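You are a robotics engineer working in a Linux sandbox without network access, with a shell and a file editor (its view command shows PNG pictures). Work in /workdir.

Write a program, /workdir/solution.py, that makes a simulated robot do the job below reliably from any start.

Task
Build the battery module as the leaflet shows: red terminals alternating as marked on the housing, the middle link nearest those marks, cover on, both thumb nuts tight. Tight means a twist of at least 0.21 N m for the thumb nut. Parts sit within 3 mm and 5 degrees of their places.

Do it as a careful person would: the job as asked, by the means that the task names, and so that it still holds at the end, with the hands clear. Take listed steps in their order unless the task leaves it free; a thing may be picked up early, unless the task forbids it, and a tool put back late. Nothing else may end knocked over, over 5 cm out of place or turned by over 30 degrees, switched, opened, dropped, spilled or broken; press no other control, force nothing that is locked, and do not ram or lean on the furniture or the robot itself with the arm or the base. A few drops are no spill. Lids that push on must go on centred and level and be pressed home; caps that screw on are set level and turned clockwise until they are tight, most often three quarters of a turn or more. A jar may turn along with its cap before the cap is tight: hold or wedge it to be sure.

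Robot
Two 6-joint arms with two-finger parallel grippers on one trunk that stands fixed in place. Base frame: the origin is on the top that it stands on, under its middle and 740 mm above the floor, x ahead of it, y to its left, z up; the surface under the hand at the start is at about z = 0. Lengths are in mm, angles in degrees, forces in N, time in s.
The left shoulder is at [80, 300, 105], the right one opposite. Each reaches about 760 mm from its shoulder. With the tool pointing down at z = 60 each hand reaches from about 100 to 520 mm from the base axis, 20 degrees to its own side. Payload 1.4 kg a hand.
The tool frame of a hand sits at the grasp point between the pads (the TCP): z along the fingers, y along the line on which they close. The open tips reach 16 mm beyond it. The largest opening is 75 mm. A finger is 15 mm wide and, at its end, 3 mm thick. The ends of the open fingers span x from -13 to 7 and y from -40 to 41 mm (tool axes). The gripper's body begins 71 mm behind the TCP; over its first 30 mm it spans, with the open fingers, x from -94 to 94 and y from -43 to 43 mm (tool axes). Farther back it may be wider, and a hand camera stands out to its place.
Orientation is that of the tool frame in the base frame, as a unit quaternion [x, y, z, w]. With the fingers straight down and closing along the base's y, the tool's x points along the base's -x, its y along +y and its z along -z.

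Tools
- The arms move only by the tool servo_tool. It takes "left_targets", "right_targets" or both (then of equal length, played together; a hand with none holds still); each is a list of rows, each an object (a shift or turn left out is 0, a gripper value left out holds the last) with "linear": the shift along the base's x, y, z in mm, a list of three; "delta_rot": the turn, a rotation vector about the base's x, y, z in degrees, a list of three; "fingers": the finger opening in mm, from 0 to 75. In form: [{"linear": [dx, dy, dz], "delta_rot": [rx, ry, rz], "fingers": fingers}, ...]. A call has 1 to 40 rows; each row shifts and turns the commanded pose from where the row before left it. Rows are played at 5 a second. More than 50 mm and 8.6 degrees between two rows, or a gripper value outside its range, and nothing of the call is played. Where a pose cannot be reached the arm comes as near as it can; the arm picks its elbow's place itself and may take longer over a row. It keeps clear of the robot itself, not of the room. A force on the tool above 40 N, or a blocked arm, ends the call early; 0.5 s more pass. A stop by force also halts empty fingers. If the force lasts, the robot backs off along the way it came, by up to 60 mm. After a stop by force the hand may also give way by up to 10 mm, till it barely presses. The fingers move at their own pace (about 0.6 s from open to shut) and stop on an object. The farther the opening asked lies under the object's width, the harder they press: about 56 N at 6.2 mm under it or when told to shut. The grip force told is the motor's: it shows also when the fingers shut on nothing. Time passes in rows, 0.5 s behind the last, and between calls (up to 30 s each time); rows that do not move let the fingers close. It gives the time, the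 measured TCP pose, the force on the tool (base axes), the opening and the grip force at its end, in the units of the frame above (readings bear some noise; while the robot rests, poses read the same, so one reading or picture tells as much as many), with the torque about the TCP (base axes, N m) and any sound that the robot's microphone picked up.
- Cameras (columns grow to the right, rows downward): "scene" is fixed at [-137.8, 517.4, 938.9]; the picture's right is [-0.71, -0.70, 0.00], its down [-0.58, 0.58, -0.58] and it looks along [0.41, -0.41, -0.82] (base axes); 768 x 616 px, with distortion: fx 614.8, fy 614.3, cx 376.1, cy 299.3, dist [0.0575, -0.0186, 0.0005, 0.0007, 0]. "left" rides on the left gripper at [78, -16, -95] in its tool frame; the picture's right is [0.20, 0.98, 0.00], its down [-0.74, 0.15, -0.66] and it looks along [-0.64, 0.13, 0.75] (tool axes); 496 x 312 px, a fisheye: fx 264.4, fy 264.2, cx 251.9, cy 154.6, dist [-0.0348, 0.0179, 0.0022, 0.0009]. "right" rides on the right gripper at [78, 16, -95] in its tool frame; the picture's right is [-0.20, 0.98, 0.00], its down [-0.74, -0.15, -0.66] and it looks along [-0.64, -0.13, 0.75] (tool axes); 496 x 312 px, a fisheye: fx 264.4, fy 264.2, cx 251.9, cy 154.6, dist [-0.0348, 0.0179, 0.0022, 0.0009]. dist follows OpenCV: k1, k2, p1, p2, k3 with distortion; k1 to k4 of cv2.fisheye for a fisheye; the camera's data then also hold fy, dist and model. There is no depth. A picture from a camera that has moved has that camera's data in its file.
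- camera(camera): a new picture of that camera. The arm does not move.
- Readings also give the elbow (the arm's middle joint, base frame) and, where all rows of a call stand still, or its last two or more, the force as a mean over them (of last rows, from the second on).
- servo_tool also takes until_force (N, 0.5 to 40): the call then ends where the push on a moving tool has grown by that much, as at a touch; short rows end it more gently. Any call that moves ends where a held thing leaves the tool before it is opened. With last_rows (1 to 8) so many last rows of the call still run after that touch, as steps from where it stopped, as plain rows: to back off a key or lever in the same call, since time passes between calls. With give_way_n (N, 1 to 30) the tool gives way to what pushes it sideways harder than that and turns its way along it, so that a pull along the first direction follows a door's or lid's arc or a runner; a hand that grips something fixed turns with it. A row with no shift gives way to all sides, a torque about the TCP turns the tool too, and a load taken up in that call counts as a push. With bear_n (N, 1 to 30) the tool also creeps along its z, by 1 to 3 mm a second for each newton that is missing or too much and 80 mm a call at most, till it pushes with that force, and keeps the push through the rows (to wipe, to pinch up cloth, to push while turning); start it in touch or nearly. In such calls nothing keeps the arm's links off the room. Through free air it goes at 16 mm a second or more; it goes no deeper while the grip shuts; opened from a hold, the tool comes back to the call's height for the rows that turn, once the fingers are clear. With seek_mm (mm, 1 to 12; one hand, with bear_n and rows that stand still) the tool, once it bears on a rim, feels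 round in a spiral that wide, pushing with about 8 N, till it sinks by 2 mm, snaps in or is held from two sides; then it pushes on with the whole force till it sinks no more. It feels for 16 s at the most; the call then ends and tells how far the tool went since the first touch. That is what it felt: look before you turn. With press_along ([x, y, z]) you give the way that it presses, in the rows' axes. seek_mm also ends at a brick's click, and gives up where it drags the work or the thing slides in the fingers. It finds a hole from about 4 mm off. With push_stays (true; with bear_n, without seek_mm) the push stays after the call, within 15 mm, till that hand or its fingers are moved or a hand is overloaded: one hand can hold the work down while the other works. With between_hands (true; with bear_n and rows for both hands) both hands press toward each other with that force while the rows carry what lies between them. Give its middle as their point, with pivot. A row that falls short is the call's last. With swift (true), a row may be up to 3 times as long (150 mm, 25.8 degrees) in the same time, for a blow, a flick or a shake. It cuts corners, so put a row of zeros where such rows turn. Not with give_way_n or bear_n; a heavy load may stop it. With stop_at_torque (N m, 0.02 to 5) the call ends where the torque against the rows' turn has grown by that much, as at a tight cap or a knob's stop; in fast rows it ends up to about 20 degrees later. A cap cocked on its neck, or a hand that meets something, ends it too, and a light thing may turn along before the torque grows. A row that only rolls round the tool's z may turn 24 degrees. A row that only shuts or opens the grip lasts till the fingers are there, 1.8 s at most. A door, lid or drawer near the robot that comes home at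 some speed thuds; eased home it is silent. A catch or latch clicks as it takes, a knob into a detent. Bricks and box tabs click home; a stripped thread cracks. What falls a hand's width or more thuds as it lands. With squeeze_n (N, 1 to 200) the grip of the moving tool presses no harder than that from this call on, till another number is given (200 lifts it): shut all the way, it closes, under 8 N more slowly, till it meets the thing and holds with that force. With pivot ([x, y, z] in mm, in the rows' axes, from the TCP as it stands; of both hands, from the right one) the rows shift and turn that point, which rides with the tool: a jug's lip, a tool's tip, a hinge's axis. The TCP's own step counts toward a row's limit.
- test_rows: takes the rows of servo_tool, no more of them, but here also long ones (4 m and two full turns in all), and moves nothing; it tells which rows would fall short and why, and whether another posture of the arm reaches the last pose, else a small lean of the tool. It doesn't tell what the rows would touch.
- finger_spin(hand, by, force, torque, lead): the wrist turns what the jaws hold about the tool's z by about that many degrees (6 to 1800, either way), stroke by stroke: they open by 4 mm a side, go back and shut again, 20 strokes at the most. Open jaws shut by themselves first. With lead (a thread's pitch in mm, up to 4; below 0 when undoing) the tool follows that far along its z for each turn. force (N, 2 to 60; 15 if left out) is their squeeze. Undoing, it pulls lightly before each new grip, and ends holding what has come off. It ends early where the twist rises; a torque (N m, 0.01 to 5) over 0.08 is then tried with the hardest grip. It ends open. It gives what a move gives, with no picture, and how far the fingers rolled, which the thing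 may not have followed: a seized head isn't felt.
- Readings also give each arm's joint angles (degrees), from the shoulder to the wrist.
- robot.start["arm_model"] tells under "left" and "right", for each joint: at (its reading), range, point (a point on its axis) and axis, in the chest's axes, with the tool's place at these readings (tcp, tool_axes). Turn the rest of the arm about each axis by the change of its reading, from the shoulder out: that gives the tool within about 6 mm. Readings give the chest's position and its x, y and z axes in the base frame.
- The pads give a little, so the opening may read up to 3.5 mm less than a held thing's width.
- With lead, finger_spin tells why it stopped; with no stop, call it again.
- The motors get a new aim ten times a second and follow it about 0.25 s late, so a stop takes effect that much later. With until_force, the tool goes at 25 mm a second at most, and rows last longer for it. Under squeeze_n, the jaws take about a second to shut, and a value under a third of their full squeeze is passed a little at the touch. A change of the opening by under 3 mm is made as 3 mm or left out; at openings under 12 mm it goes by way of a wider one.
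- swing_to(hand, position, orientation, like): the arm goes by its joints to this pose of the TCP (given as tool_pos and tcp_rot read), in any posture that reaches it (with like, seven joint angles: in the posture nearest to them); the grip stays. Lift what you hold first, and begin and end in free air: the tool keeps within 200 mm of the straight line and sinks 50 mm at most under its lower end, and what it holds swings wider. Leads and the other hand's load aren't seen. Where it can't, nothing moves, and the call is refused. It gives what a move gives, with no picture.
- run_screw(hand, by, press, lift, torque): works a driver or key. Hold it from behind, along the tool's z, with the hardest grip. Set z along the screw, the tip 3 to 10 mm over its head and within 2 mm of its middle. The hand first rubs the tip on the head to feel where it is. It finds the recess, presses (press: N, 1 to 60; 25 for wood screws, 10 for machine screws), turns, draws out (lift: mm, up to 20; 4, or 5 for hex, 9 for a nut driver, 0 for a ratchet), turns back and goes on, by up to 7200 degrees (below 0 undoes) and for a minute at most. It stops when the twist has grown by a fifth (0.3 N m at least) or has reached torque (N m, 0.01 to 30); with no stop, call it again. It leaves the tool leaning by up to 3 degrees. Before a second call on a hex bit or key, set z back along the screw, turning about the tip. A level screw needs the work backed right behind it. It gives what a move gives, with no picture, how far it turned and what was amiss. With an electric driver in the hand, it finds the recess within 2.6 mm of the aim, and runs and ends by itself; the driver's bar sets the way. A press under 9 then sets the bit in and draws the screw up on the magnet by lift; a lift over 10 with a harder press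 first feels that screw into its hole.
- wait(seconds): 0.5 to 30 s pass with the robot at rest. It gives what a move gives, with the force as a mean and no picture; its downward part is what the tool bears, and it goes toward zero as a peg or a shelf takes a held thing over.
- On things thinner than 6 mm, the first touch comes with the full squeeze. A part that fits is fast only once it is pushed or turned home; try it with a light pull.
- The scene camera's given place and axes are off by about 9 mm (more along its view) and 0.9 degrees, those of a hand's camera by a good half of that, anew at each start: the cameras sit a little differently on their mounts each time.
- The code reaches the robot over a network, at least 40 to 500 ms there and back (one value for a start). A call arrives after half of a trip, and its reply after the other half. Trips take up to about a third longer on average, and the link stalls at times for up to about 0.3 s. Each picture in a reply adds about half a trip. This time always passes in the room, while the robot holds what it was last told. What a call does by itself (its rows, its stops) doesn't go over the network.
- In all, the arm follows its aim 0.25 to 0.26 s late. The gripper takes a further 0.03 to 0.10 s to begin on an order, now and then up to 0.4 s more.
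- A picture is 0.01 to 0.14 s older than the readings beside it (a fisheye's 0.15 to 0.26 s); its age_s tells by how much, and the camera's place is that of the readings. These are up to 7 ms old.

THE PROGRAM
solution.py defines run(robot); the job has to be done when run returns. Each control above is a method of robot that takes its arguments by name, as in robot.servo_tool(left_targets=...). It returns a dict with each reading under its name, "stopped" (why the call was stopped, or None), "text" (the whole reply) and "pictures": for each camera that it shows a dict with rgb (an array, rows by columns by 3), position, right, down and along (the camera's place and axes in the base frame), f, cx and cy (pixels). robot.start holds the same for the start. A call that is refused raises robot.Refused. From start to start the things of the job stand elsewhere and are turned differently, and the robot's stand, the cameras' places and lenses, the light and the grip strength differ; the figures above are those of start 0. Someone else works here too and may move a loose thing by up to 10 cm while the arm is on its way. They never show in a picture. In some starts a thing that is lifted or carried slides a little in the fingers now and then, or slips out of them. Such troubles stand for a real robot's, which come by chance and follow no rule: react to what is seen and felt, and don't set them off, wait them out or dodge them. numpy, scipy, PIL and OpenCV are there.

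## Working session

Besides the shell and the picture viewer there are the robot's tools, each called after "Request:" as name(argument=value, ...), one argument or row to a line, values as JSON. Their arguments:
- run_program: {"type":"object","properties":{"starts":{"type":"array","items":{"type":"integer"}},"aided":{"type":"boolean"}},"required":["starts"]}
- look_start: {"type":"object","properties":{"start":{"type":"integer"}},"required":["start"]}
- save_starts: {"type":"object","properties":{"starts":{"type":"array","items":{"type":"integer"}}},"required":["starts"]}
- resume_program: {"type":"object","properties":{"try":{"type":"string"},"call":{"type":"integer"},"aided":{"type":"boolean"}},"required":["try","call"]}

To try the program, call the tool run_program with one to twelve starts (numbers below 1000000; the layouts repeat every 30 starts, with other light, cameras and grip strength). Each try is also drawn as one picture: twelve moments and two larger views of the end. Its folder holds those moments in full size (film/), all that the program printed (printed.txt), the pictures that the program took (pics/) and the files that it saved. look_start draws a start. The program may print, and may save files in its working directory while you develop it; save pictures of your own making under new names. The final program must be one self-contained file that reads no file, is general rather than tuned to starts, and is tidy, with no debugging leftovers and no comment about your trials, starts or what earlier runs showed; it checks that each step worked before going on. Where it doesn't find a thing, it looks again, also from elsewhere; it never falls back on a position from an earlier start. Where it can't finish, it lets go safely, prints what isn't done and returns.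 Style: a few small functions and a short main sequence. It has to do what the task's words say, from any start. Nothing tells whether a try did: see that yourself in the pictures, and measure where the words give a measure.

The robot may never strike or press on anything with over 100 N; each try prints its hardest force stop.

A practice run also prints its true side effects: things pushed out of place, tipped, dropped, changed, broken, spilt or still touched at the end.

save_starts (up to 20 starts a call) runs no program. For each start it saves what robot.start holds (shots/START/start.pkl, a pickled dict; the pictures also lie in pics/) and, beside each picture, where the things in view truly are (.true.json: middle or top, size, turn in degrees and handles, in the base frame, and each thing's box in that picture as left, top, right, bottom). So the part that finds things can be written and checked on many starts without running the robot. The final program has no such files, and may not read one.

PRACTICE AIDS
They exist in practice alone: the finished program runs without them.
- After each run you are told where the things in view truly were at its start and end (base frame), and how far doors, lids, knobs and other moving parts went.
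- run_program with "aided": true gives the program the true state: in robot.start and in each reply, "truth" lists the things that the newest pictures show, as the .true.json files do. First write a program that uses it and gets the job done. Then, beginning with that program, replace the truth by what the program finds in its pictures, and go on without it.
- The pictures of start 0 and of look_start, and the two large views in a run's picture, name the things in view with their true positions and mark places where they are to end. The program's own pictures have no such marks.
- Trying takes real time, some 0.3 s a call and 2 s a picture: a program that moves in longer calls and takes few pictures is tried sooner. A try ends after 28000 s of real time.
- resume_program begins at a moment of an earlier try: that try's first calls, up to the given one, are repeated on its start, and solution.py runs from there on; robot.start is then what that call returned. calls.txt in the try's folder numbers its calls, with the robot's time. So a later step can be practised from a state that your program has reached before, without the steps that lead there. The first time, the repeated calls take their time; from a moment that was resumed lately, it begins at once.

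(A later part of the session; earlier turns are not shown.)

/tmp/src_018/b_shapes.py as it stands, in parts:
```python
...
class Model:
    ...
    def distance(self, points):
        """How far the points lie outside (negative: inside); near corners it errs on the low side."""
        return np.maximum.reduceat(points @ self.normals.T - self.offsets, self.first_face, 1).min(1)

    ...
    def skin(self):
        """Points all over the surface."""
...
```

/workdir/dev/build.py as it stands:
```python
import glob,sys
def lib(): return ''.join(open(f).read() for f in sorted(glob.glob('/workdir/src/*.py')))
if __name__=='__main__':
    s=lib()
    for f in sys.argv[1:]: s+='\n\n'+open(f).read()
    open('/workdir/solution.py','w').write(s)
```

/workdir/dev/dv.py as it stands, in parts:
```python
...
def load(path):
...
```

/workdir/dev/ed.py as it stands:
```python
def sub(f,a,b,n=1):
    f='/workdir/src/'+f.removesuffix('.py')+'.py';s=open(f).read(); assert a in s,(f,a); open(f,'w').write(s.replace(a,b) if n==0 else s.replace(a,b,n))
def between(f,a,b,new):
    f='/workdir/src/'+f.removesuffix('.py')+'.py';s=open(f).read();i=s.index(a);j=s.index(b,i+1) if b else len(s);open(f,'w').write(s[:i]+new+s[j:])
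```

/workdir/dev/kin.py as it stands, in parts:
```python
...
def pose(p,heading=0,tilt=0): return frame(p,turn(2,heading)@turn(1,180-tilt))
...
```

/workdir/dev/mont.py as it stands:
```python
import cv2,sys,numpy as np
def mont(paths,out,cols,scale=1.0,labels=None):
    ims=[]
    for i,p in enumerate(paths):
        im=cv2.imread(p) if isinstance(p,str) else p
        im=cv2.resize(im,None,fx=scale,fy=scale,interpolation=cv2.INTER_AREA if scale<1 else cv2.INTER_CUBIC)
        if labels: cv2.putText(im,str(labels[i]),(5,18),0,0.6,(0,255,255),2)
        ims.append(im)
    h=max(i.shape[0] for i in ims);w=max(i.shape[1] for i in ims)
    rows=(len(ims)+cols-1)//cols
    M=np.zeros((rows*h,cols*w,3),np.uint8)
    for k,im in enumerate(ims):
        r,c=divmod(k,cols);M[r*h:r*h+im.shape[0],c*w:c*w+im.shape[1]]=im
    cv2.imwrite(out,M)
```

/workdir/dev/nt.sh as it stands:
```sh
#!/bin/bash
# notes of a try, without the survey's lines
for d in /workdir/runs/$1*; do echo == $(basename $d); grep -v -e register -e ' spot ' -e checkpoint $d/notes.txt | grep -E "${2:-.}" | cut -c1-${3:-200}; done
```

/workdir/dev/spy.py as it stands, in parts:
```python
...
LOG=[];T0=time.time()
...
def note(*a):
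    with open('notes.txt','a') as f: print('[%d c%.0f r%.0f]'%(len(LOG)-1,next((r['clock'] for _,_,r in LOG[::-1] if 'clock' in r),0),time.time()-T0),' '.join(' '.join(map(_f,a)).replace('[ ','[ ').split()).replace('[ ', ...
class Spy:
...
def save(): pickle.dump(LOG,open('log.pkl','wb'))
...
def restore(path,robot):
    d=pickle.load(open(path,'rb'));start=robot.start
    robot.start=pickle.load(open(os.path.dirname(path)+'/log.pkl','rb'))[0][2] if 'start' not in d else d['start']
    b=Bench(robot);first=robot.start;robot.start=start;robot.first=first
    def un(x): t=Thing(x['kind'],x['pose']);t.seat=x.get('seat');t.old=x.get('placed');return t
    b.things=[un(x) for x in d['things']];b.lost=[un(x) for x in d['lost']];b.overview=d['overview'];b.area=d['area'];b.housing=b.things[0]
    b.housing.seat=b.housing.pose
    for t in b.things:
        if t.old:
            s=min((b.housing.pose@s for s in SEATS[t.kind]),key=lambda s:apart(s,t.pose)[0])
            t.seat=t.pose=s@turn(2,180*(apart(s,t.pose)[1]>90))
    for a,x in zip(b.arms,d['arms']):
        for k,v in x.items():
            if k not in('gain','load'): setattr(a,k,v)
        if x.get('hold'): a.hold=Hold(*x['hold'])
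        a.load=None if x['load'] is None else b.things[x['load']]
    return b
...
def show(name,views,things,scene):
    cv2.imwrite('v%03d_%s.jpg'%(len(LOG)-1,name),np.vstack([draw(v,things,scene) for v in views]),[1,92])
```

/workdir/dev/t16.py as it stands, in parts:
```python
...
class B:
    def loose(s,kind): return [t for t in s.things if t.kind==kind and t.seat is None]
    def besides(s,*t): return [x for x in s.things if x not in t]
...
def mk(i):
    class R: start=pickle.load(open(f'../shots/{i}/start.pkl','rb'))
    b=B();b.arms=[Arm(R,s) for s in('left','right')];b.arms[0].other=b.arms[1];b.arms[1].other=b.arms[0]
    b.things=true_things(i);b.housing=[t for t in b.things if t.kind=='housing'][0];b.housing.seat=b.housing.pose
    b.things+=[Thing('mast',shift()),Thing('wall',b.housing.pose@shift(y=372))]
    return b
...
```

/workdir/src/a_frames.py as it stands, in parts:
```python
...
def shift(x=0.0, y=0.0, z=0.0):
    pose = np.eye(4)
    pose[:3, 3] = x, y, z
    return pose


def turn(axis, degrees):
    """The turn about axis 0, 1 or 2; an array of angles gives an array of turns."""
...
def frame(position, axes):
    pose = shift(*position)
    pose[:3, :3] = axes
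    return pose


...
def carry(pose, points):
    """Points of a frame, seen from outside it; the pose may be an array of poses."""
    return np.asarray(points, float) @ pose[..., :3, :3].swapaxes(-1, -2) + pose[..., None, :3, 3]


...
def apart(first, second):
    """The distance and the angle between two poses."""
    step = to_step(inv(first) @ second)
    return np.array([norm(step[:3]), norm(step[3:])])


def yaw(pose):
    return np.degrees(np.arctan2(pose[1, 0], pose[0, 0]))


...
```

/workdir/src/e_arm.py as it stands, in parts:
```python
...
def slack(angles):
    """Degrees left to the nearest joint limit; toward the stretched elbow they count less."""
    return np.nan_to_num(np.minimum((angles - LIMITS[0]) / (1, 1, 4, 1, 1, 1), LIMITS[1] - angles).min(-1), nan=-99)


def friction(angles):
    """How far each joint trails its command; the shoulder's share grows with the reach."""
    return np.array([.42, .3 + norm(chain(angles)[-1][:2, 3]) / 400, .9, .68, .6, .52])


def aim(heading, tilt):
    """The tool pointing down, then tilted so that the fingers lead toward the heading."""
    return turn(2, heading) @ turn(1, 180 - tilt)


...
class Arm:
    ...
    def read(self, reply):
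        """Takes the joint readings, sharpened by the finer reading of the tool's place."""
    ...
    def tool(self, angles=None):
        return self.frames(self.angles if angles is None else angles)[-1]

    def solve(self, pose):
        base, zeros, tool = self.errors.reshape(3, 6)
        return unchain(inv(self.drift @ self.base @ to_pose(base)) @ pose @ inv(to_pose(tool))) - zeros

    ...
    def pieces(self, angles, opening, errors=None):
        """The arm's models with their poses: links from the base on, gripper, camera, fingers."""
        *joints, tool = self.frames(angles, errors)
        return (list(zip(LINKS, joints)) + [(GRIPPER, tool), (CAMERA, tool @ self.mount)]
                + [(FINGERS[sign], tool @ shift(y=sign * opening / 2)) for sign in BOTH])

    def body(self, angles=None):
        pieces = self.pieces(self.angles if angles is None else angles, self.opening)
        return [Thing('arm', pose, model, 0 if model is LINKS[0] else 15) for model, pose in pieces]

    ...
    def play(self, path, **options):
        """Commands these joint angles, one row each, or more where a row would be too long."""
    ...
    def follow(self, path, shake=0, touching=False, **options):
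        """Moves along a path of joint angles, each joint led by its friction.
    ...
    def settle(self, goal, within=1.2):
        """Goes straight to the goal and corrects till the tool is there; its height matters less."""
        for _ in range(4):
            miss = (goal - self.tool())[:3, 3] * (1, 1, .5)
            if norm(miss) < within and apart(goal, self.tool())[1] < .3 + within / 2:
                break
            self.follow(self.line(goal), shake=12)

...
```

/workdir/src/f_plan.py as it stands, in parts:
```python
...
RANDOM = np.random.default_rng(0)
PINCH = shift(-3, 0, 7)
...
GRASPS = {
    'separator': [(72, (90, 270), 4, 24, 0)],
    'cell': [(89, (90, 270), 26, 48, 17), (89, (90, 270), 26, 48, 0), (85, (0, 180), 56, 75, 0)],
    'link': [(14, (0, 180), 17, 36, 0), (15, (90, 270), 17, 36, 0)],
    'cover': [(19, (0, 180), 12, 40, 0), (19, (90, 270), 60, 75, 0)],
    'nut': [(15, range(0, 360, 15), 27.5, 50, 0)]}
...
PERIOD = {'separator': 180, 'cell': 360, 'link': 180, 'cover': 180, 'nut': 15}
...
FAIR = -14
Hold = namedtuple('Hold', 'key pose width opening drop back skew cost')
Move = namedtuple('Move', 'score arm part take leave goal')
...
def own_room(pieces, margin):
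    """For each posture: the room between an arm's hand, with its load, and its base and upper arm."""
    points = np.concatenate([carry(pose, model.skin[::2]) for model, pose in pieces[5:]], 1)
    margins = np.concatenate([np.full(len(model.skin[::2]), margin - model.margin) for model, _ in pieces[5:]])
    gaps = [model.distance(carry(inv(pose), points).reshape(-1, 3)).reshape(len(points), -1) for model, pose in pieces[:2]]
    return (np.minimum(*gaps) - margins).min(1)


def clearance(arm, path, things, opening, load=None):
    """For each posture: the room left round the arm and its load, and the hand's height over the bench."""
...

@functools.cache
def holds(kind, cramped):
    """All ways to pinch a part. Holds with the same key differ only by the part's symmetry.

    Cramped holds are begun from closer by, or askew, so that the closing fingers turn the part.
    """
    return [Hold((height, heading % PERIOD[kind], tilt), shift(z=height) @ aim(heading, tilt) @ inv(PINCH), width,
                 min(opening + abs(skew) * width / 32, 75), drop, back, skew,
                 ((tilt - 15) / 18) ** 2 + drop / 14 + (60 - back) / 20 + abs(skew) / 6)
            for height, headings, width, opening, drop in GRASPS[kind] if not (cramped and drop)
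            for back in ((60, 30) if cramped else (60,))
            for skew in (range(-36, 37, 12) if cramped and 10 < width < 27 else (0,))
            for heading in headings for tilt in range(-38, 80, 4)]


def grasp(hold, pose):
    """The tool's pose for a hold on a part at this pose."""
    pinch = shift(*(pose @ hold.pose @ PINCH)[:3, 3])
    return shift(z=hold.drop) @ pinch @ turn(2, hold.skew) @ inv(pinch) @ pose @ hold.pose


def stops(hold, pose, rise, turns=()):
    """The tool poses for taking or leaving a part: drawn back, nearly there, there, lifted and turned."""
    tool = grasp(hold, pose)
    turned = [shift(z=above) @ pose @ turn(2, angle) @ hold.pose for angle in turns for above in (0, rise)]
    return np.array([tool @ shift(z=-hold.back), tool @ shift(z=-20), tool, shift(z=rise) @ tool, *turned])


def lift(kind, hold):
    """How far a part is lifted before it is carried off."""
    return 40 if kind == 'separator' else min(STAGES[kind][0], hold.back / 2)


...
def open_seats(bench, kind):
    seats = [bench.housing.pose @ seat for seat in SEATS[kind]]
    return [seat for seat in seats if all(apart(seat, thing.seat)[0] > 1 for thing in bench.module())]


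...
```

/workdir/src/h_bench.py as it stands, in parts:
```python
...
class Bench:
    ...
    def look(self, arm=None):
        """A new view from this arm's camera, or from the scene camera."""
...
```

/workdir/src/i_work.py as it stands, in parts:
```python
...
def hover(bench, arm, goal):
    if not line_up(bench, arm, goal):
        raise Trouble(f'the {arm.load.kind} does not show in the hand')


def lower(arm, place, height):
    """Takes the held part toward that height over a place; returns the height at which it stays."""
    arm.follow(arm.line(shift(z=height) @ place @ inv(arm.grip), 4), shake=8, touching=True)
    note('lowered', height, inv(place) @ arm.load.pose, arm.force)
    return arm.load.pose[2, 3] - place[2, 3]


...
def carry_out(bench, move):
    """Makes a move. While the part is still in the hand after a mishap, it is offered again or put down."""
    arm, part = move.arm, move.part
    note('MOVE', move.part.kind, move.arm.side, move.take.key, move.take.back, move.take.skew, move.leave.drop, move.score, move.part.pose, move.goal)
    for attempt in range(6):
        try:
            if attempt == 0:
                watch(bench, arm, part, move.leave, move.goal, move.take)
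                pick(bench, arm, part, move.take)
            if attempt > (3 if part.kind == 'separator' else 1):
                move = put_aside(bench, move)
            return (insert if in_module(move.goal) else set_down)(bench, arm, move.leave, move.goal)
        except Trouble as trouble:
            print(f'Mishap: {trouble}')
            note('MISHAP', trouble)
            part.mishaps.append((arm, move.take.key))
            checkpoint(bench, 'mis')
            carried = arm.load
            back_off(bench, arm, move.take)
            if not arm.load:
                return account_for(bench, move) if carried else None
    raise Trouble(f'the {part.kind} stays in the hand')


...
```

```bash
cd /workdir/dev; cat > t47.py <<'E'
from t16 import *
import dv
def why(b,t,n=5):
  for arm in b.arms:
    res=[]
    for h in holds(t.kind,True):
        if h.skew not in (0,24,-24,12,-12,36,-36): continue
        p=arm.solve(stops(h,t.pose,lift(t.kind,h)));f=slack(p).min()
        if f>0:
            rs=[(clearance(arm,p,[],h.opening)[0],'own')]+[(clearance(arm,p,[o],h.opening)[0],o.kind) for o in b.besides(t)+arm.other.body()[:1] if norm((o.pose-t.pose)[:2,3])<450]
            r,k=min(rs,key=lambda x:x[0].min())
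            raw=own_room(arm.pieces(p,h.opening),20)
            res.append((round(float(r.min()),1),arm.side,h.key,h.back,h.skew,round(float(f),1),k,int(r.argmin()),raw.round().tolist()))
    for r in sorted(res,key=lambda r:-min(r[0],3*r[5]))[:n]: print(r)
for i,kind,xy in((2,'link',(155,-299)),(8,'cell',(167,313))):
    b=mk(i);t=min(b.loose(kind),key=lambda t:norm(t.pose[:2,3]-xy));print(i,[(x.kind,x.pose[:2,3].round().tolist()) for x in b.things if norm((x.pose-t.pose)[:2,3])<300]);why(b,t,9)
E
export OMP_NUM_THREADS=1 OPENBLAS_NUM_THREADS=1; time python3 t47.py; python3 - <<'E'
import pickle,numpy as np
out=sum([pickle.load(open('/workdir/runs/024_start%d/self.pkl'%s,'rb')) for s in (0,42)],[])
import collections
print(collections.Counter(o[3][:90] if 'every' in o[3] else o[3][o[3].find('would'):][:60] for o in out).most_common(6))
D=np.array([o[2] for o in out]);bad=np.array(['body' in o[3] for o in out]);ok=np.array(['every row' in o[3] for o in out]);op=np.array([o[1] for o in out])
for i in (0,1):
  for j in range(5):
    rest=D.copy().reshape(len(D),-1);rest[:,i*5+j]=99
    m=(rest.min(1)>D[:,i,j])
    print(i,j,'bad',np.sort(D[m&bad,i,j])[::-1][:8].round(1),'ok',np.sort(D[m&ok,i,j])[:8].round(1))
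E
```

```text
2 [('separator', [444.0, -316.0]), ('link', [155.0, -299.0]), ('link', [358.0, -339.0]), ('link', [345.0, -411.0]), ('cover', [156.0, -77.0]), ('nut', [265.0, -260.0]), ('housing', [373.0, -100.0])]
(-4.8, 'left', (15, 90, 50), 60, 36, 4.5, 'arm', 2, [165.0, 157.0, 152.0, 149.0])
(-4.8, 'left', (15, 90, 50), 30, 36, 4.7, 'arm', 2, [158.0, 157.0, 152.0, 149.0])
(-8.9, 'left', (14, 0, 42), 60, -12, 8.8, 'arm', 2, [238.0, 226.0, 214.0, 207.0])
(-8.9, 'left', (14, 0, 42), 30, -12, 8.9, 'arm', 2, [231.0, 226.0, 214.0, 208.0])
(-9.5, 'left', (14, 0, 34), 60, -12, 2.4, 'arm', 2, [177.0, 157.0, 157.0, 166.0])
(-9.5, 'left', (14, 0, 50), 60, -12, 12.7, 'arm', 2, [264.0, 257.0, 248.0, 245.0])
(-9.5, 'left', (14, 0, 34), 30, -12, 2.6, 'arm', 2, [164.0, 157.0, 157.0, 164.0])
(-9.5, 'left', (14, 0, 50), 30, -12, 12.8, 'arm', 2, [260.0, 257.0, 248.0, 246.0])
(-9.6, 'left', (14, 0, 46), 60, -12, 10.9, 'arm', 2, [254.0, 245.0, 235.0, 230.0])
(-2.8, 'right', (14, 0, -38), 60, 0, 8.6, 'own', 3, [10.0, 3.0, -3.0, -3.0])
(-2.8, 'right', (14, 0, -38), 30, 0, 15.6, 'own', 2, [5.0, 3.0, -3.0, -3.0])
(-4.3, 'right', (14, 0, -38), 60, 12, 7.5, 'own', 3, [6.0, 0.0, -4.0, -4.0])
(-4.3, 'right', (14, 0, -38), 30, 12, 14.4, 'own', 2, [4.0, 0.0, -4.0, -4.0])
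(-4.4, 'right', (14, 0, -34), 60, 12, 8.4, 'own', 2, [7.0, -0.0, -4.0, -4.0])
(-4.4, 'right', (14, 0, -34), 30, 12, 15.4, 'own', 3, [3.0, -0.0, -4.0, -4.0])
(-4.6, 'right', (14, 0, -30), 60, 12, 9.2, 'own', 2, [9.0, -1.0, -5.0, -5.0])
(-4.6, 'right', (14, 0, -18), 60, 24, 11.0, 'own', 2, [5.0, 0.0, -5.0, -5.0])
(-4.6, 'right', (14, 0, -30), 30, 12, 16.3, 'own', 2, [2.0, -1.0, -5.0, -5.0])
8 [('cell', [14.0, 133.0]), ('cell', [167.0, 313.0]), ('cell', [334.0, 437.0]), ('cover', [251.0, 158.0]), ('housing', [373.0, 150.0])]
(4.4, 'left', (89, 90, -6), 30, -12, 3.4, 'own', 2, [9.0, 6.0, 4.0, 6.0])
(4.1, 'left', (89, 90, -10), 30, -12, 2.3, 'own', 2, [9.0, 6.0, 4.0, 4.0])
(7.2, 'left', (89, 90, -14), 30, 0, 1.3, 'own', 2, [14.0, 12.0, 7.0, 7.0])
(3.8, 'left', (89, 90, -2), 30, -12, 4.4, 'own', 2, [8.0, 6.0, 4.0, 6.0])
(3.7, 'left', (89, 90, -10), 30, 0, 2.2, 'own', 2, [10.0, 7.0, 4.0, 4.0])
(2.0, 'left', (89, 90, -14), 30, -12, 1.2, 'own', 2, [8.0, 6.0, 2.0, 4.0])
(1.0, 'left', (89, 90, 2), 30, -12, 5.3, 'own', 2, [4.0, 2.0, 1.0, 2.0])
(9.4, 'left', (89, 90, -18), 30, 0, 0.3, 'own', 2, [14.0, 14.0, 9.0, 9.0])
(0.2, 'left', (89, 90, -6), 30, 0, 3.1, 'own', 3, [5.0, 3.0, 0.0, 0.0])
(4.0, 'right', (89, 90, 74), 60, 36, 16.5, 'arm', 2, [264.0, 261.0, 256.0, 255.0])
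(4.0, 'right', (89, 90, 74), 30, 36, 16.9, 'arm', 2, [262.0, 261.0, 256.0, 256.0])
(3.2, 'right', (89, 90, 70), 60, 36, 15.4, 'arm', 2, [268.0, 262.0, 255.0, 253.0])
(3.2, 'right', (89, 90, 70), 30, 36, 15.8, 'arm', 2, [264.0, 262.0, 255.0, 255.0])
(0.5, 'right', (89, 90, 62), 60, 36, 12.6, 'arm', 2, [265.0, 256.0, 246.0, 239.0])
(0.5, 'right', (89, 90, 62), 30, 36, 13.2, 'arm', 2, [259.0, 256.0, 246.0, 243.0])
(0.4, 'right', (89, 90, 66), 60, 36, 14.1, 'arm', 2, [269.0, 260.0, 252.0, 248.0])
(0.4, 'right', (89, 90, 66), 30, 36, 14.6, 'arm', 2, [263.0, 260.0, 252.0, 250.0])
(-0.2, 'right', (89, 90, 78), 60, 36, 17.5, 'own', 2, [258.0, 258.0, 254.0, 255.0])
[('every row is in reach', 930), ('would fall short: row 1 (row 1: the arm would meet the robot', 68), ('would fall short: row 1 (row 1: joint 4 at its end (1 is at ', 2)]
0 0 bad [] ok [27.9 30.1 32.7 36.6 36.9 37.9 39.2 39.7]
0 1 bad [7.1 4.3] ok [ 7.3  8.2 10.4 11.1 11.2 11.6 12.1 12.7]
0 2 bad [8.6 7.2 7.  6.7 6.  5.7 4.8 2.6] ok [0.3 0.7 1.  1.1 1.5 1.8 2.  2.4]
0 3 bad [18.1 14.5 10.2  9.3  8.1  7.3  6.9  6.7] ok [0.4 1.2 1.7 2.3 2.6 2.9 3.5 4. ]
0 4 bad [11.3 10.3  8.1  7.8  7.5  7.2  5.1  4.7] ok [1.3 1.3 2.9 3.6 4.1 4.5 4.8 5.3]
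1 0 bad [] ok []
1 1 bad [] ok [17.6 32.9 34.  34.2 36.3]
1 2 bad [9.1 6.1 3.6 0.7 0. ] ok [0.1 0.5 0.9 0.9 1.2 1.3 1.4 1.4]
1 3 bad [10.4  9.3  7.2  5.9  0.6] ok [ 4.8  4.9  9.  12.3 20.2 21.2 21.4 22.7]
1 4 bad [] ok [ 7.1 10.7 12.5 12.8 16.4 17.4 17.9 18.2]
real	0m19.581s
user	0m19.476s
sys	0m0.076s
```

```bash
cd /workdir/dev; cat plot.py; cat > t48.py <<'E'
from t16 import *
out=sum([pickle.load(open('/workdir/runs/024_start%d/self.pkl'%s,'rb')) for s in (0,42)],[])
b=mk(0);arm=b.arms[1]
im=np.full((700,1200,3),255,np.uint8)
def px(p,k): return int(k*400+(p[0])*3),int(500-p[1]*3)
for bad in (0,1):
  for a,op,d,text in out:
    if ('body' in text)!=bad: continue
    P=arm.pieces(a,op)
    for j,k in((5,0),(6,1),(7,2),(8,2)):
        p=carry(inv(P[0][1])@P[j][1],P[j][0].skin);dd=P[0][0].distance(p)
        if bad and (d[0,j-4]>d.min()+.1): continue
        q=p[dd.argmin()]
        if dd.min()<40: cv2.circle(im,px((np.hypot(*q[:2]),q[2]),k),3 if bad else 2,(0,0,255) if bad else (0,140,0),-1)
for k in range(3): cv2.rectangle(im,px((0,40),k),px((54,-105),k),(0,0,0))
cv2.imwrite('/tmp/s.png',im)
for s,k in((62,559),(62,567),(80,None)):
    L=pickle.load(open('/workdir/runs/023_start%d/log.pkl'%s,'rb'))
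    ks=[k] if k else [i for i,l in enumerate(L) if any('out of reach' in n for n in l[2])][:3]
    for k in ks:
        r=L[k][2];arm.read(r);P=arm.pieces(arm.angles,arm.opening)
        print(s,k,[v for n,v in r.items() if 'out of reach' in n],arm.angles.round(),np.array([[P[i][0].distance(carry(inv(P[i][1])@P[j][1],P[j][0].skin)).min() for j in range(4,9)] for i in (0,1)]).round().tolist())
E
export OMP_NUM_THREADS=1 OPENBLAS_NUM_THREADS=1; python3 t48.py; ./nt.sh 023_start62 MOVE 150 | tail -8;  ./nt.sh 023_start80 'MOVE|MISH' 150 | tail -12
```

```text
import cv2,numpy as np
def scatter(x,y,c=None,title='',w=490,h=380,xr=None,yr=None):
    im=np.full((h,w,3),255,np.uint8);xr=xr or (min(x),max(x));yr=yr or (min(y),max(y))
    X=lambda v:int(35+(v-xr[0])/(xr[1]-xr[0])*(w-45));Y=lambda v:int(h-20-(v-yr[0])/(yr[1]-yr[0])*(h-40))
    for v in np.linspace(*xr,6): cv2.line(im,(X(v),0),(X(v),h),(225,)*3);cv2.putText(im,'%.3g'%v,(X(v)-15,h-4),0,.4,(0,0,0))
    for v in np.linspace(*yr,7): cv2.line(im,(0,Y(v)),(w,Y(v)),(225,)*3);cv2.putText(im,'%.2g'%v,(2,Y(v)),0,.4,(0,0,0))
    for i in range(len(x)):
        col=cv2.cvtColor(np.uint8([[[(0 if c is None else c[i]*37)%180,255,200]]]),cv2.COLOR_HSV2BGR)[0,0].tolist()
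        cv2.circle(im,(X(x[i]),Y(y[i])),2,col,-1)
    cv2.putText(im,title,(60,14),0,.5,(0,0,0));return im
62 559 ["row 2 (row 2: the arm would meet the robot's body; short by 3.0 mm and 0.0 degrees)"] [-43. -19. 137.  77.  -8.  30.] [[67.0, 17.0, 37.0, 12.0, 51.0], [94.0, 28.0, 26.0, 19.0, 44.0]]
62 567 ["row 3 (row 3: the arm would meet the robot's body; short by 12.0 mm and 0.0 degrees)"] [-40. -19. 138.  76.  -9.  33.] [[65.0, 16.0, 37.0, 12.0, 55.0], [91.0, 25.0, 27.0, 20.0, 46.0]]
80 345 ["row 3 (row 3: the arm would meet the robot's body; short by 7.0 mm and 0.0 degrees)"] [ 31. -23. 135.  55.  -0.  -3.] [[98.0, 93.0, 1.0, 111.0, 106.0], [135.0, 103.0, 9.0, 99.0, 95.0]]
80 352 ["row 4 (row 4: the arm would meet the robot's body; short by 12.0 mm and 0.0 degrees)"] [ 31. -22. 136.  52.  -0.  -3.] [[98.0, 97.0, -3.0, 115.0, 110.0], [134.0, 104.0, 8.0, 101.0, 97.0]]
80 355 ["row 4 (row 4: the arm would meet the robot's body; short by 3.0 mm and 1.0 degrees)"] [ 30. -21. 137.  51.  -0.  -4.] [[103.0, 101.0, 1.0, 119.0, 112.0], [136.0, 106.0, 11.0, 105.0, 99.0]]
[590 c1711 r1530] MOVE link right (14,0,-18) 60 0 0 -12.06 [149.9 -293.6 0 0 0 103.9] [354.1 -96.7 114 0 0 89.2]
[599 c1727 r1542] MOVE link right (14,0,-18) 60 0 0 -12.24 [149.5 -293.5 0 0 0 103.8] [354.1 -96.7 114 0 0 89.2]
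[608 c1743 r1553] MOVE link right (14,0,-18) 60 0 0 -12.34 [149.3 -293.6 0 0 0 103.6] [354.1 -96.7 114 0 0 89.2]
[617 c1759 r1566] MOVE link right (14,0,-18) 60 0 0 -12.14 [149.7 -294.1 0 0 0 103.5] [354.1 -96.7 114 0 0 89.2]
[626 c1775 r1578] MOVE link right (14,0,-18) 60 0 0 -12.06 [149.9 -293.9 0 0 0 103.8] [354.1 -96.7 114 0 0 89.2]
[635 c1792 r1591] MOVE link right (14,0,-18) 60 0 0 -12.15 [150.3 -292.2 0 0 0 103.7] [354.1 -96.7 114 0 0 89.2]
[644 c1808 r1605] MOVE link right (14,0,-18) 60 0 0 -12.08 [150.2 -293.7 0 0 0 103.4] [354.1 -96.7 114 0 0 89.2]
[652 c1824 r1617] MOVE link right (14,0,-18) 60 0 0 -12.18 [150 -292.7 0 0 0 103.7] [354.1 -96.7 114 0 0 89.2]
[364 c1021 r918] MOVE cover right (19,90,18) 60 0 0 -4.24 [225.1 -197.9 0 0 0 -56.1] [331.5 -94.5 132.5 0 0 -44.5]
[368 c1027 r923] MISHAP a move fell short
[373 c1036 r928] MOVE cover right (19,90,18) 60 0 0 -4.24 [225.1 -197.7 0 0 0 -56 ] [331.5 -94.5 132.5 0 0 -44.5]
[377 c1042 r934] MISHAP a move fell short
[380 c1045 r937] MOVE cover right (19,90,18) 60 0 0 -4.24 [225.4 -198.2 0 0 0 -56 ] [331.5 -94.5 132.5 0 0 -44.5]
[384 c1052 r941] MISHAP a move fell short
[387 c1056 r944] MOVE cover right (19,90,18) 60 0 0 -4.24 [225 -197.7 0 0 0 -56 ] [331.5 -94.5 132.5 0 0 -44.5]
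[391 c1062 r948] MISHAP a move fell short
[394 c1066 r950] MOVE cover right (19,90,18) 60 0 0 -4.24 [225.2 -197.8 0 0 0 -56 ] [331.5 -94.5 132.5 0 0 -44.5]
[398 c1072 r954] MISHAP a move fell short
[403 c1080 r959] MOVE cover right (19,90,18) 60 0 0 -4.24 [224.7 -197.4 0 0 0 -55.9] [331.5 -94.5 132.5 0 0 -44.5]
[407 c1087 r964] MISHAP a move fell short
```

View /tmp/s.png

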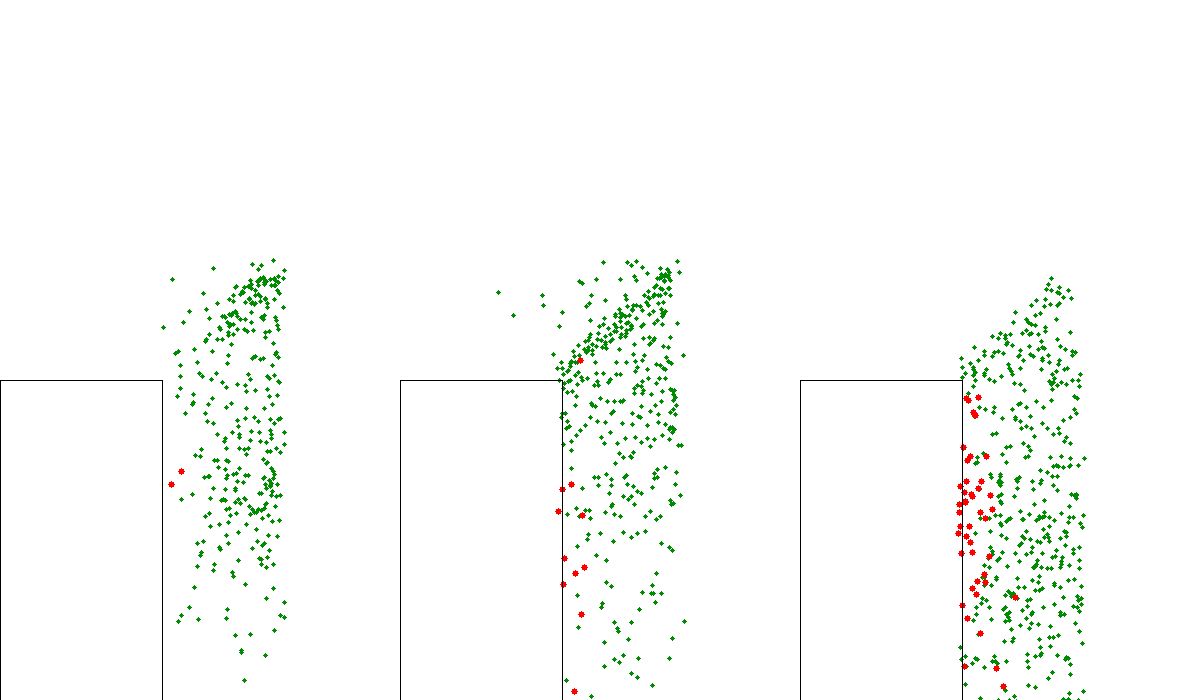

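```bash
cd /workdir/dev; cat > e24.py <<'E'
from ed import *
between('f_plan','def own_room(','def clearance(','''def own_room(pieces):
    """For each posture: the room between an arm's hand, with its load, and its base and upper arm."""
    points = np.concatenate([carry(pose, model.skin[::2]) for model, pose in pieces[5:]], 1)
    gaps = [model.distance(carry(inv(pose), points).reshape(-1, 3)) for model, pose in pieces[:2]]
    return np.minimum(*gaps).reshape(len(points), -1).min(1)


''')
between('f_plan','''    # The robot itself keeps the hand off its body''','''    return room, hand''','''    # The robot itself keeps the hand off its body, and for that it goes by the raw commands.
    raw = own_room(arm.pieces(path + arm.bias, opening, np.zeros(18))) - 15
    room = np.min([room, own_room(pieces) - 4, np.maximum(raw, raw / 7)], axis=0)
''')
between('f_plan','''    Cramped holds are begun''','def grasp(','''    Cramped holds are begun from closer by and less open, or askew, so that the closing fingers turn the part.
    """
    return [Hold((height, heading % PERIOD[kind], tilt), shift(z=height) @ aim(heading, tilt) @ inv(PINCH), width,
                 min(opening + abs(skew) * width / 32, 75), drop, back, skew,
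                 ((tilt - 15) / 18) ** 2 + drop / 14 + (60 - back) / 20 + abs(skew) / 6)
            for height, headings, width, wide, drop in GRASPS[kind] if not (cramped and drop)
            for back, opening in [(60, wide)] + cramped * [(30, width + 11)]
            for skew in (range(-36, 37, 12) if cramped and 10 < width < 27 else (0,))
            for heading in headings for tilt in range(-38, 80, 4)]


''')
E
python3 e24.py; export OMP_NUM_THREADS=1 OPENBLAS_NUM_THREADS=1; (timeout 570 python3 kin2.py 2 32 62 92 122 152 > /tmp/k1.txt 2>&1 &  timeout 570 python3 kin2.py 8 38 68 98 128 > /tmp/k2.txt 2>&1; wait); cat /tmp/k1.txt /tmp/k2.txt
```

```text
2 seR seR seR ceR ceR ceL ceR liR liR liR coR nuR nuL rows 2428 114s
32 seR seR seR ceR ceR ceL ceR liR liR >liR liR coR nuR nuL rows 2676 119s
62 seR seR seR ceR ceR ceR ceL liR liR FAIL no link can be brought to its place rows 1847 71s
92 seR seR seR ceR ceR ceR ceL liR liR FAIL no link can be brought to its place rows 1768 67s
122 seR seR seR ceR ceR ceR ceL liR liR FAIL no link can be brought to its place rows 1884 71s
152 seR seR seR ceR ceR ceR ceL liR liR liR coR nuR nuL rows 2447 100s
8 seL seL seL ceL ceL ceR >ceL ceL liL liL liL coL nuL nuL rows 2780 106s
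38 seL seL seL ceL ceL >ceL ceL >ceL >ceL ceL liL liL liL coL nuL nuL rows 3092 116s
68 seL seL seL ceL ceL ceR >ceL ceL liL liL liL coL nuL nuL rows 2636 105s
98 seL seL seL ceL ceL >ceR ceL >ceL ceL liL liL liL coL nuL nuL rows 2897 109s
128 seL seL seL ceL ceL >ceL ceL >ceL ceL liL liL liL coL nuL nuL rows 2861 110s
```

```bash
cd /workdir/dev; cat > e25.py <<'E'
from ed import *
between('f_plan','''@functools.cache
def holds(''','def stops(','''@functools.cache
def holds(kind, cramped):
    """All ways to pinch a part. Holds with the same key differ only by the part's symmetry.

    Cramped holds are begun from closer by and less open, or askew or leaning, so that the closing
    fingers turn the part.
    """
    slants = [(skew, 0) for skew in range(-36, 37, 12)] + [(0, -12), (0, 12)]
    return [Hold((height, heading % PERIOD[kind], tilt), shift(z=height) @ aim(heading, tilt) @ inv(PINCH), width,
                 min(opening + abs(skew) * width / 32 + abs(lean) / 3, 75), drop, back, skew, lean,
                 ((tilt - 15) / 18) ** 2 + drop / 14 + (60 - back) / 20 + abs(skew) / 6 + abs(lean) / 4)
            for height, headings, width, wide, drop in GRASPS[kind] if not (cramped and drop)
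            for back, opening in [(60, wide)] + cramped * [(30, width + 11)]
            for skew, lean in (slants if cramped and 10 < width < 27 else [(0, 0)])
            for heading in headings for tilt in range(-38, 80, 4)]


def grasp(hold, pose):
    """The tool's pose for a hold on a part at this pose."""
    pinch = pose @ hold.pose @ PINCH @ turn(0, hold.lean)
    return frame(pinch[:3, 3] + (0, 0, hold.drop), (turn(2, hold.skew) @ pinch)[:3, :3]) @ inv(PINCH)


''')
sub('f_plan','drop back skew cost','drop back skew lean cost')
sub('i_work','move.take.back, move.take.skew,','move.take.back, move.take.skew, move.take.lean,')
E
python3 e25.py; sed -i "s/if x.get('hold'): a.hold=Hold(\*x\['hold'\])/if x.get('hold'): a.hold=Hold(*(x['hold'] if len(x['hold'])==9 else x['hold'][:7]+(0,)+x['hold'][7:]))/" spy.py; export OMP_NUM_THREADS=1 OPENBLAS_NUM_THREADS=1; (timeout 570 python3 kin2.py 62 92 122 182 > /tmp/k1.txt 2>&1 &  timeout 570 python3 kin2.py 212 242 38 52 > /tmp/k2.txt 2>&1; wait); cat /tmp/k1.txt /tmp/k2.txt
```

```text
62 seR seR seR ceR ceR ceR ceL liR liR liL coR nuR nuL rows 2534 110s
92 seR seR seR ceR ceR ceR ceL liR liR liL coR nuR nuL rows 2442 113s
122 seR seR seR ceR ceR ceR ceL liR liR FAIL no link can be brought to its place rows 1830 75s
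182 seR seR seR ceR ceR ceR ceL liR liR liL coR nuR nuL rows 2420 113s
212 seR seR seR ceR ceL ceR ceR liR liR liL coR nuR nuL rows 2463 135s
242 seR seR seR ceR ceR ceL ceR liR liR liR coR nuR nuL rows 2435 125s
38 seL seL seL ceL ceL >ceL ceL >ceL >ceL ceL liL liL liL coL nuL nuL rows 3126 123s
52 seR seR seR ceL ceR ceL >ceL ceL liR liR liL coR nuR nuL rows 2631 91s
```

```bash
cd /workdir/dev; cat > x10.py <<'E'
KP=np.array([80,80,80,10,10,10])*1000*np.pi/180   # N mm per degree
def yields(arm,forces):
    pts=(arm.tool(arm.angles+np.vstack([np.zeros(6),.1*np.eye(6)]))@arm.grip)[:,:3,3]
    J=(pts[1:]-pts[0])/.1*180/np.pi
    return np.array(forces)@J.T/KP
def H(arm,seat): return inv(seat)@arm.load.pose
def circle(arm,spot,h,R,laps=2):
    t=np.linspace(0,laps,laps*8+1);r=R*np.minimum(np.minimum(t*4,(laps-t)*4),1)
    P=np.array([shift(x,y,h)@spot@inv(arm.grip) for x,y in zip(r*np.cos(t*2*np.pi),r*np.sin(t*2*np.pi))])
    arm.follow(arm.solve(P),shake=4,touching=True)
def frub(arm,f,r,laps=2):
    t=np.linspace(0,laps,laps*8+1);rr=r*np.minimum(np.minimum(t*4,(laps-t)*4),1)
    path=arm.angles+yields(arm,np.c_[rr*np.cos(t*2*np.pi),rr*np.sin(t*2*np.pi),-f+0*t])
    w=(-1.)**np.arange(len(t))
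    arm.play(path+np.outer(w,friction(arm.angles)*(1,1,-1,1,1,1)))
def run(robot):
    robot=Spy(robot)
    try:
        bench=restore(CK,robot)
        arm=next(a for a in bench.arms if a.load);nut=arm.load;nut.pose=arm.tool()@arm.grip
        seat=min(open_seats(bench,'nut'),key=lambda s:apart(s,nut.pose)[0]);seat=seat@turn(2,yaw(inv(seat)@nut.pose))
        res={}
        for rep in range(6):
            hover(bench,arm,shift(z=19)@seat)
            spot=shift(*RANDOM.normal(size=2)*(rep>0),0)@seat
            for s in range(7):
                arm.settle(shift(z=16)@spot@inv(arm.grip),1)
                if s<5: h=lower(arm,spot,-1)
                elif s==5: h=lower(arm,spot,6)
                else:
                    h=lower(arm,spot,9)
                a=H(arm,seat)
                if s==1: circle(arm,spot,4,8)
                if s==2: circle(arm,spot,2,14)
                if s==3: frub(arm,4,3)
                if s==4: frub(arm,6,1.5)
                if s==5: lower(arm,spot,-1)
                if s==6: frub(arm,4,1.5)
                note('TRIAL',rep,s,a,H(arm,seat),arm.force);res.setdefault(s,[]).append((round(a[2,3],1),round(H(arm,seat)[2,3],1)))
                if rep==0 and s==0:
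                    for c in arm,arm.other:
                        v=bench.look(c);show('stuck',[v],[nut],bench.things);note([t for t in LOG[-1][2].get('truth',[]) if 'nut' in t['name']])
                lower(arm,spot,18)
        for s in res: print(s,[tuple(map(float,x)) for x in res[s]])
    except Trouble as e: print('TROUBLE',e);note('TROUBLE',e)
    finally:
        save();print('real',time.time()-T0)
E
echo "CK='/workdir/runs/023_start69/mea596.pkl'" > ckname.py; python3 build.py spy.py x10.py ckname.py; sed -n '596,599p' /workdir/runs/023_start69/calls.txt | cut -c1-150; head -3 /workdir/runs/023_start69/calls.txt | cut -c1-200
```

```text
596 1649.0 s servo_tool
597 1649.1 s camera
598 1649.3 s camera
599 1654.8 s servo_tool
1 3.0 s servo_tool
2 3.1 s camera
3 6.6 s servo_tool
```

Request:
resume_program(
  try="023_start69",
  call=596,
  aided=true,
)

```text
start 69: the program ran to its end; ended at 2290 s after 186 calls; force stops 0; side effects: mod nut1 is still touched; picture: runs/025_start69/film.png
truly, at the start (base frame, mm): small cell middle [472.0, 411.0, 54.0], turned 142.0 degrees; small cell middle [589.0, 513.0, 54.0], turned -179.0 degrees; small cell middle [371.0, 628.0, 54.0], turned 70.0 degrees; small cell middle [186.0, 218.0, 54.0], turned -21.0 degrees; cell separator middle [474.0, -48.0, 55.0], turned -85.0 degrees; cell link middle [205.0, 77.0, 9.0], turned -122.0 degrees; cell separator middle [478.0, -90.0, 55.0], turned -85.0 degrees; cell link middle [228.0, -20.0, 9.0], turned 34.0 degrees; cell separator middle [481.0, -132.0, 55.0], turned -85.0 degrees; cell link middle [145.0, -226.0, 9.0], turned -50.0 degrees; module cover middle [157.0, 552.0, 13.0], turned 53.0 degrees; thumb nut middle [491.0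, 80.0, 8.0], turned -16.0 degrees; thumb nut middle [138.0, 89.0, 8.0], turned -47.0 degrees; module housing middle [373.0, 200.0, 77.0], turned -90.0 degrees; slotted holder middle [478.0, -90.0, 17.0], turned -85.0 degrees; leaflet middle [637.0, 215.0, 133.0], turned -90.0 degrees
truly, at the end (base frame, mm): small cell middle [373.0, 219.0, 70.0], turned 90.0 degrees; small cell middle [373.0, 257.0, 70.0], turned -90.0 degrees; small cell middle [374.0, 143.0, 70.0], turned 90.0 degrees; small cell middle [373.0, 181.0, 70.0], turned -90.0 degrees; cell separator middle [373.0, 238.0, 63.0], turned -89.0 degrees; cell link middle [358.0, 200.0, 123.0], turned -91.0 degrees; cell separator middle [373.0, 199.0, 63.0], turned -90.0 degrees; cell link middle [390.0, 161.0, 123.0], turned 91.0 degrees; cell separator middle [374.0, 162.0, 63.0], turned -90.0 degrees; cell link middle [389.0, 238.0, 123.0], turned 92.0 degrees; module cover middle [373.0, 201.0, 145.0], turned -90.0 degrees; thumb nut middle [373.0, 303.0, 145.0], turned -6.0 degrees; thumb nut middle [374.0, 98.0, 163.0], turned 11.0 degrees; module housing middle [373.0, 200.0, 77.0], turned -90.0 degrees; slotted holder middle [478.0, -90.0, 17.0], turned -85.0 degrees; leaflet middle [637.0, 215.0, 133.0], turned -90.0 degrees
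0 [(10.4, 10.4), (10.1, 10.1), (10.1, 10.1), (10.1, 10.1), (9.9, 9.9), (9.5, 9.5)]
1 [(10.2, 10.7), (9.9, 8.2), (10.1, 5.9), (10.2, 5.9), (10.0, 10.7), (9.5, 5.5)]
2 [(9.9, 0.5), (10.3, 6.0), (10.2, 0.5), (10.2, 6.0), (9.9, 6.2), (9.6, 0.4)]
3 [(10.4, 9.7), (9.9, 9.7), (10.2, 9.8), (10.1, 9.9), (9.9, 9.7), (9.5, 1.6)]
4 [(10.1, 9.5), (10.0, 9.5), (10.2, 9.4), (10.2, 9.3), (9.8, 9.1), (9.4, 8.6)]
5 [(10.7, 10.1), (10.4, 9.9), (10.6, 10.1), (10.8, 10.4), (10.5, 10.0), (9.8, 9.5)]
6 [(11.4, 9.9), (10.8, 9.9), (10.9, 9.8), (11.0, 9.9), (10.9, 9.7), (10.2, 9.1)]
real 1929.2008662223816
```

```bash
cd /workdir/dev; ./nt.sh 025_start69 'TRIAL|thumb' 190; ls /workdir/runs/025_start69/*stuck*
```

```text
== 025_start69
[5 c1662 r1220] TRIAL 0 0 [0.5 0.8 10.4 -1.2 -0.1 0 ] [0.5 0.8 10.4 -1.2 -0.1 0 ] [2.4 -2.1 5.7]
[6 c1662 r1221] [{'name': 'thumb nut', 'centre': [373.0, 303.0, 145.0], 'size': [28.0, 28.0, 16.0], 'yaw': -7.0, 'tilt': 0, 'foot_top_z': [137.0, 153.0]}, {'name': 'thumb nut', 'centre': [37
[7 c1662 r1222] [{'name': 'thumb nut', 'centre': [373.0, 303.0, 145.0], 'size': [28.0, 28.0, 16.0], 'yaw': -7.0, 'tilt': 0, 'foot_top_z': [137.0, 153.0]}, {'name': 'thumb nut', 'centre': [37
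[11 c1678 r1237] TRIAL 0 1 [-0.4 1.5 10.2 -1.4 0.1 -0.1] [-3.1 -4.1 10.7 -1.7 0.6 0.1] [2.3 -3.7 3.3]
[15 c1694 r1253] TRIAL 0 2 [0 1.1 9.9 -1.6 0.2 0 ] [-8.1 12.4 0.5 2.4 1.4 -0.9] [-0.3 -2.6 1.1]
[19 c1709 r1270] TRIAL 0 3 [0.3 0.9 10.4 -1.6 0.2 0 ] [2.4 0.2 9.7 -1.8 0 0.4] [-3.6 2.3 0.6]
[22 c1720 r1280] TRIAL 0 4 [1 1.1 10.1 -1.6 0.1 0.1] [1.2 1.7 9.5 -1.6 0.2 0.1] [-5.7 2.9 -0.1]
[26 c1733 r1290] TRIAL 0 5 [0.2 1.6 10.7 -0.4 -0.2 -0.1] [0.1 1.3 10.1 -1.5 -0.1 -0.1] [2.1 -1.8 6.5]
[31 c1750 r1304] TRIAL 0 6 [-0.6 0.9 11.4 -0.2 0 0 ] [0.5 1.5 9.9 0 0.1 0.1] [-5.1 2.4 -1.9]
[36 c1763 r1318] TRIAL 1 0 [1.1 1 10.1 -1.4 0.1 0.1] [1.1 1 10.1 -1.4 0.1 0.1] [1.5 -2.8 5.5]
[40 c1778 r1334] TRIAL 1 1 [0.5 0.4 9.9 -1.3 0.1 0 ] [-0.5 -1.4 8.2 -0.5 0.2 -0.1] [1.2 -1.7 1.5]
[45 c1798 r1358] TRIAL 1 2 [0.7 0.2 10.3 -1.4 0.1 0.1] [-9.4 -0.5 6 -0.6 1.9 -0.6] [-3.1 -1.6 -0.4]
[49 c1812 r1375] TRIAL 1 3 [0.5 1.4 9.9 -1.2 0.1 -0.1] [3.2 -1.5 9.7 -1.7 -0.3 0.4] [-3.2 1.4 1 ]
[55 c1834 r1395] TRIAL 1 4 [1.3 0.8 10 -1.3 0.1 0.1] [1.1 1.2 9.5 -1 0.2 0.1] [-4.7 3 1 ]
[59 c1848 r1411] TRIAL 1 5 [0.7 0.9 10.4 -0.2 0 0.1] [0.2 0.5 9.9 -1.4 0.1 0 ] [0.7 -0.6 5.9]
[63 c1862 r1426] TRIAL 1 6 [-0.3 -0.2 10.8 -0.2 0 0 ] [0.7 0.2 9.9 0 0.1 0.1] [-5.2 2.9 -1.4]
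[69 c1878 r1444] TRIAL 2 0 [0.2 2.1 10.1 -1.3 0 0 ] [0.2 2.1 10.1 -1.3 0 0 ] [0.5 -0.6 4.1]
[73 c1893 r1462] TRIAL 2 1 [0.6 2.1 10.1 -1.6 0 0 ] [-0.1 -1.6 5.9 -0.6 -0.2 0.1] [2.6 -2.2 2 ]
[77 c1909 r1482] TRIAL 2 2 [0.2 1.9 10.2 -1.1 0.1 -0.1] [-7 12.1 0.5 2.5 1.3 -0.8] [0.6 -3.1 3.7]
[81 c1924 r1499] TRIAL 2 3 [-0.3 1.9 10.2 -1.3 0.2 -0.1] [2.3 0.2 9.8 -1.6 -0.1 0.3] [-5.4 4.2 -0.9]
[85 c1939 r1517] TRIAL 2 4 [1 1.9 10.2 -1.2 0.1 0 ] [1.3 2.4 9.4 -0.8 0.3 0 ] [-5.4 2.7 1.4]
[89 c1952 r1534] TRIAL 2 5 [0.9 2.3 10.6 -0.3 0 0.1] [1.2 1.9 10.1 -1.3 0.1 0.1] [-1.3 0.4 2.7]
[94 c1970 r1554] TRIAL 2 6 [-0.3 2.1 10.9 -0.2 0 -0.2] [1.1 2.6 9.8 0.1 0.1 0 ] [-5.1 3.3 -2.1]
[99 c1983 r1572] TRIAL 3 0 [0.9 0.1 10.1 -1.5 0.2 -0.1] [0.9 0.1 10.1 -1.5 0.2 -0.1] [-1.6 2 1.2]
[103 c1998 r1591] TRIAL 3 1 [2.1 0 10.2 -1.5 0.1 0.1] [0.3 -1.3 5.9 -0.2 0 0.1] [-0.5 -1.1 -0.2]
[107 c2014 r1608] TRIAL 3 2 [1.6 0.3 10.2 -1.6 0.2 -0.1] [-4.8 6.2 6 0.7 1.3 -0.8] [0.3 -4.1 4.1]
[110 c2025 r1617] TRIAL 3 3 [2.8 0.5 10.1 -1.4 0.2 -0.1] [4.4 -1.6 9.9 -1.8 0.1 0.1] [-4.3 1.9 -0.4]
[114 c2040 r1629] TRIAL 3 4 [3.1 1 10.2 -1.3 0.1 0 ] [3.6 1.3 9.3 -1.2 0.2 0 ] [-4.7 2.5 1.9]
[118 c2053 r1646] TRIAL 3 5 [1.9 -0.3 10.8 -0.5 0 -0.1] [2.5 -0.7 10.4 -1.6 0.1 0 ] [-1.7 1.2 1.9]
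[122 c2067 r1662] TRIAL 3 6 [1.6 -0.6 11 -0.1 0 -0.1] [2.7 -0.1 9.9 0.1 0.2 0.1] [-5.4 3.9 -1.6]
[127 c2079 r1680] TRIAL 4 0 [-0.9 1.3 9.9 -1.5 0.1 -0.1] [-0.9 1.3 9.9 -1.5 0.1 -0.1] [-1.7 2 2.3]
[131 c2095 r1702] TRIAL 4 1 [-0.9 0.9 10 -1.6 0.1 0 ] [-4.6 -4.5 10.7 -1.6 0.5 -0.1] [1.4 -2.3 3.7]
[136 c2114 r1720] TRIAL 4 2 [-1.9 2.1 9.9 -1.5 0.2 -0.1] [-7.3 -6.7 6.2 -2 0.9 -0.1] [2.7 -4.2 2.5]
[141 c2132 r1743] TRIAL 4 3 [-0.8 0.9 9.9 -1.4 0.1 0.1] [2.5 0.8 9.7 -1.4 -0.4 0.4] [-4.6 3.8 -1.2]
[146 c2150 r1762] TRIAL 4 4 [-0.7 0.8 9.8 -1.6 0.1 0 ] [0.3 1.3 9.1 -1.3 0.2 0.1] [-5.8 3.6 0.1]
[150 c2164 r1778] TRIAL 4 5 [-1.4 1.6 10.5 -0.4 0 -0.1] [-1.1 1.3 10 -1.4 0.2 0 ] [0 -0.4 3.6]
[153 c2174 r1788] TRIAL 4 6 [-1.4 0.9 10.9 -0.1 0 -0.1] [0.1 1.5 9.7 0.2 0 0.1] [-4.6 2.7 -1.1]
[158 c2187 r1805] TRIAL 5 0 [0.8 2.7 9.5 -1.2 0 0 ] [0.8 2.7 9.5 -1.2 0 0 ] [0.5 0.2 3.6]
[162 c2202 r1827] TRIAL 5 1 [1 2.1 9.5 -1.5 0.1 0.1] [-5.4 6.5 5.5 0.9 0.9 -0.4] [0.8 -2.8 2 ]
[169 c2229 r1855] TRIAL 5 2 [0.2 3 9.6 -1.2 0.1 0 ] [-4.6 13.6 0.4 2.8 1 -0.5] [0 -1.3 0.8]
[173 c2244 r1876] TRIAL 5 3 [0.9 2.1 9.5 -1.2 0 0.1] [-5.9 13.2 1.6 1.9 1.8 -0.6] [-5.9 3 -3.6]
[177 c2259 r1894] TRIAL 5 4 [0 2.4 9.4 -1.4 0.2 0 ] [0.6 3.2 8.6 -1.2 0.4 0.1] [-4.3 2.9 0.8]
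[181 c2273 r1910] TRIAL 5 5 [-0.2 2.1 9.8 -0.4 -0.1 0 ] [0.9 1.8 9.5 -1.5 0.1 0.1] [-0.6 0.7 3.3]
[185 c2286 r1926] TRIAL 5 6 [0.3 2 10.2 -0.1 -0.1 0.1] [0.9 2.4 9.1 -0.1 0.1 0.1] [-5.4 3.6 -2.1]
/workdir/runs/025_start69/v006_stuck.jpg
/workdir/runs/025_start69/v007_stuck.jpg
```

```bash
cd /workdir/dev; grep thumb /workdir/runs/025_start69/notes.txt | cut -c150-400; python3 - <<'E'
import cv2,numpy as np,pickle
L=pickle.load(open('/workdir/runs/025_start69/log.pkl','rb'))
ims=[]
for k in (6,7):
    p=list(L[k][2]['pictures'].values())[0]['rgb'][::-1,::-1,::-1]
    ims.append(cv2.resize(p,None,fx=2.4,fy=2.4,interpolation=cv2.INTER_CUBIC))
cv2.imwrite('/tmp/s.png',np.vstack(ims))
E
```

```text
.0]}, {'name': 'thumb nut', 'centre': [372.0, 100.0, 156.0], 'size': [28.0, 28.0, 16.0], 'yaw': 14.0, 'tilt': 2, 'foot_top_z': [148.0, 165.0]}]
.0]}, {'name': 'thumb nut', 'centre': [372.0, 100.0, 156.0], 'size': [28.0, 28.0, 16.0], 'yaw': 14.0, 'tilt': 2, 'foot_top_z': [148.0, 165.0]}]
```

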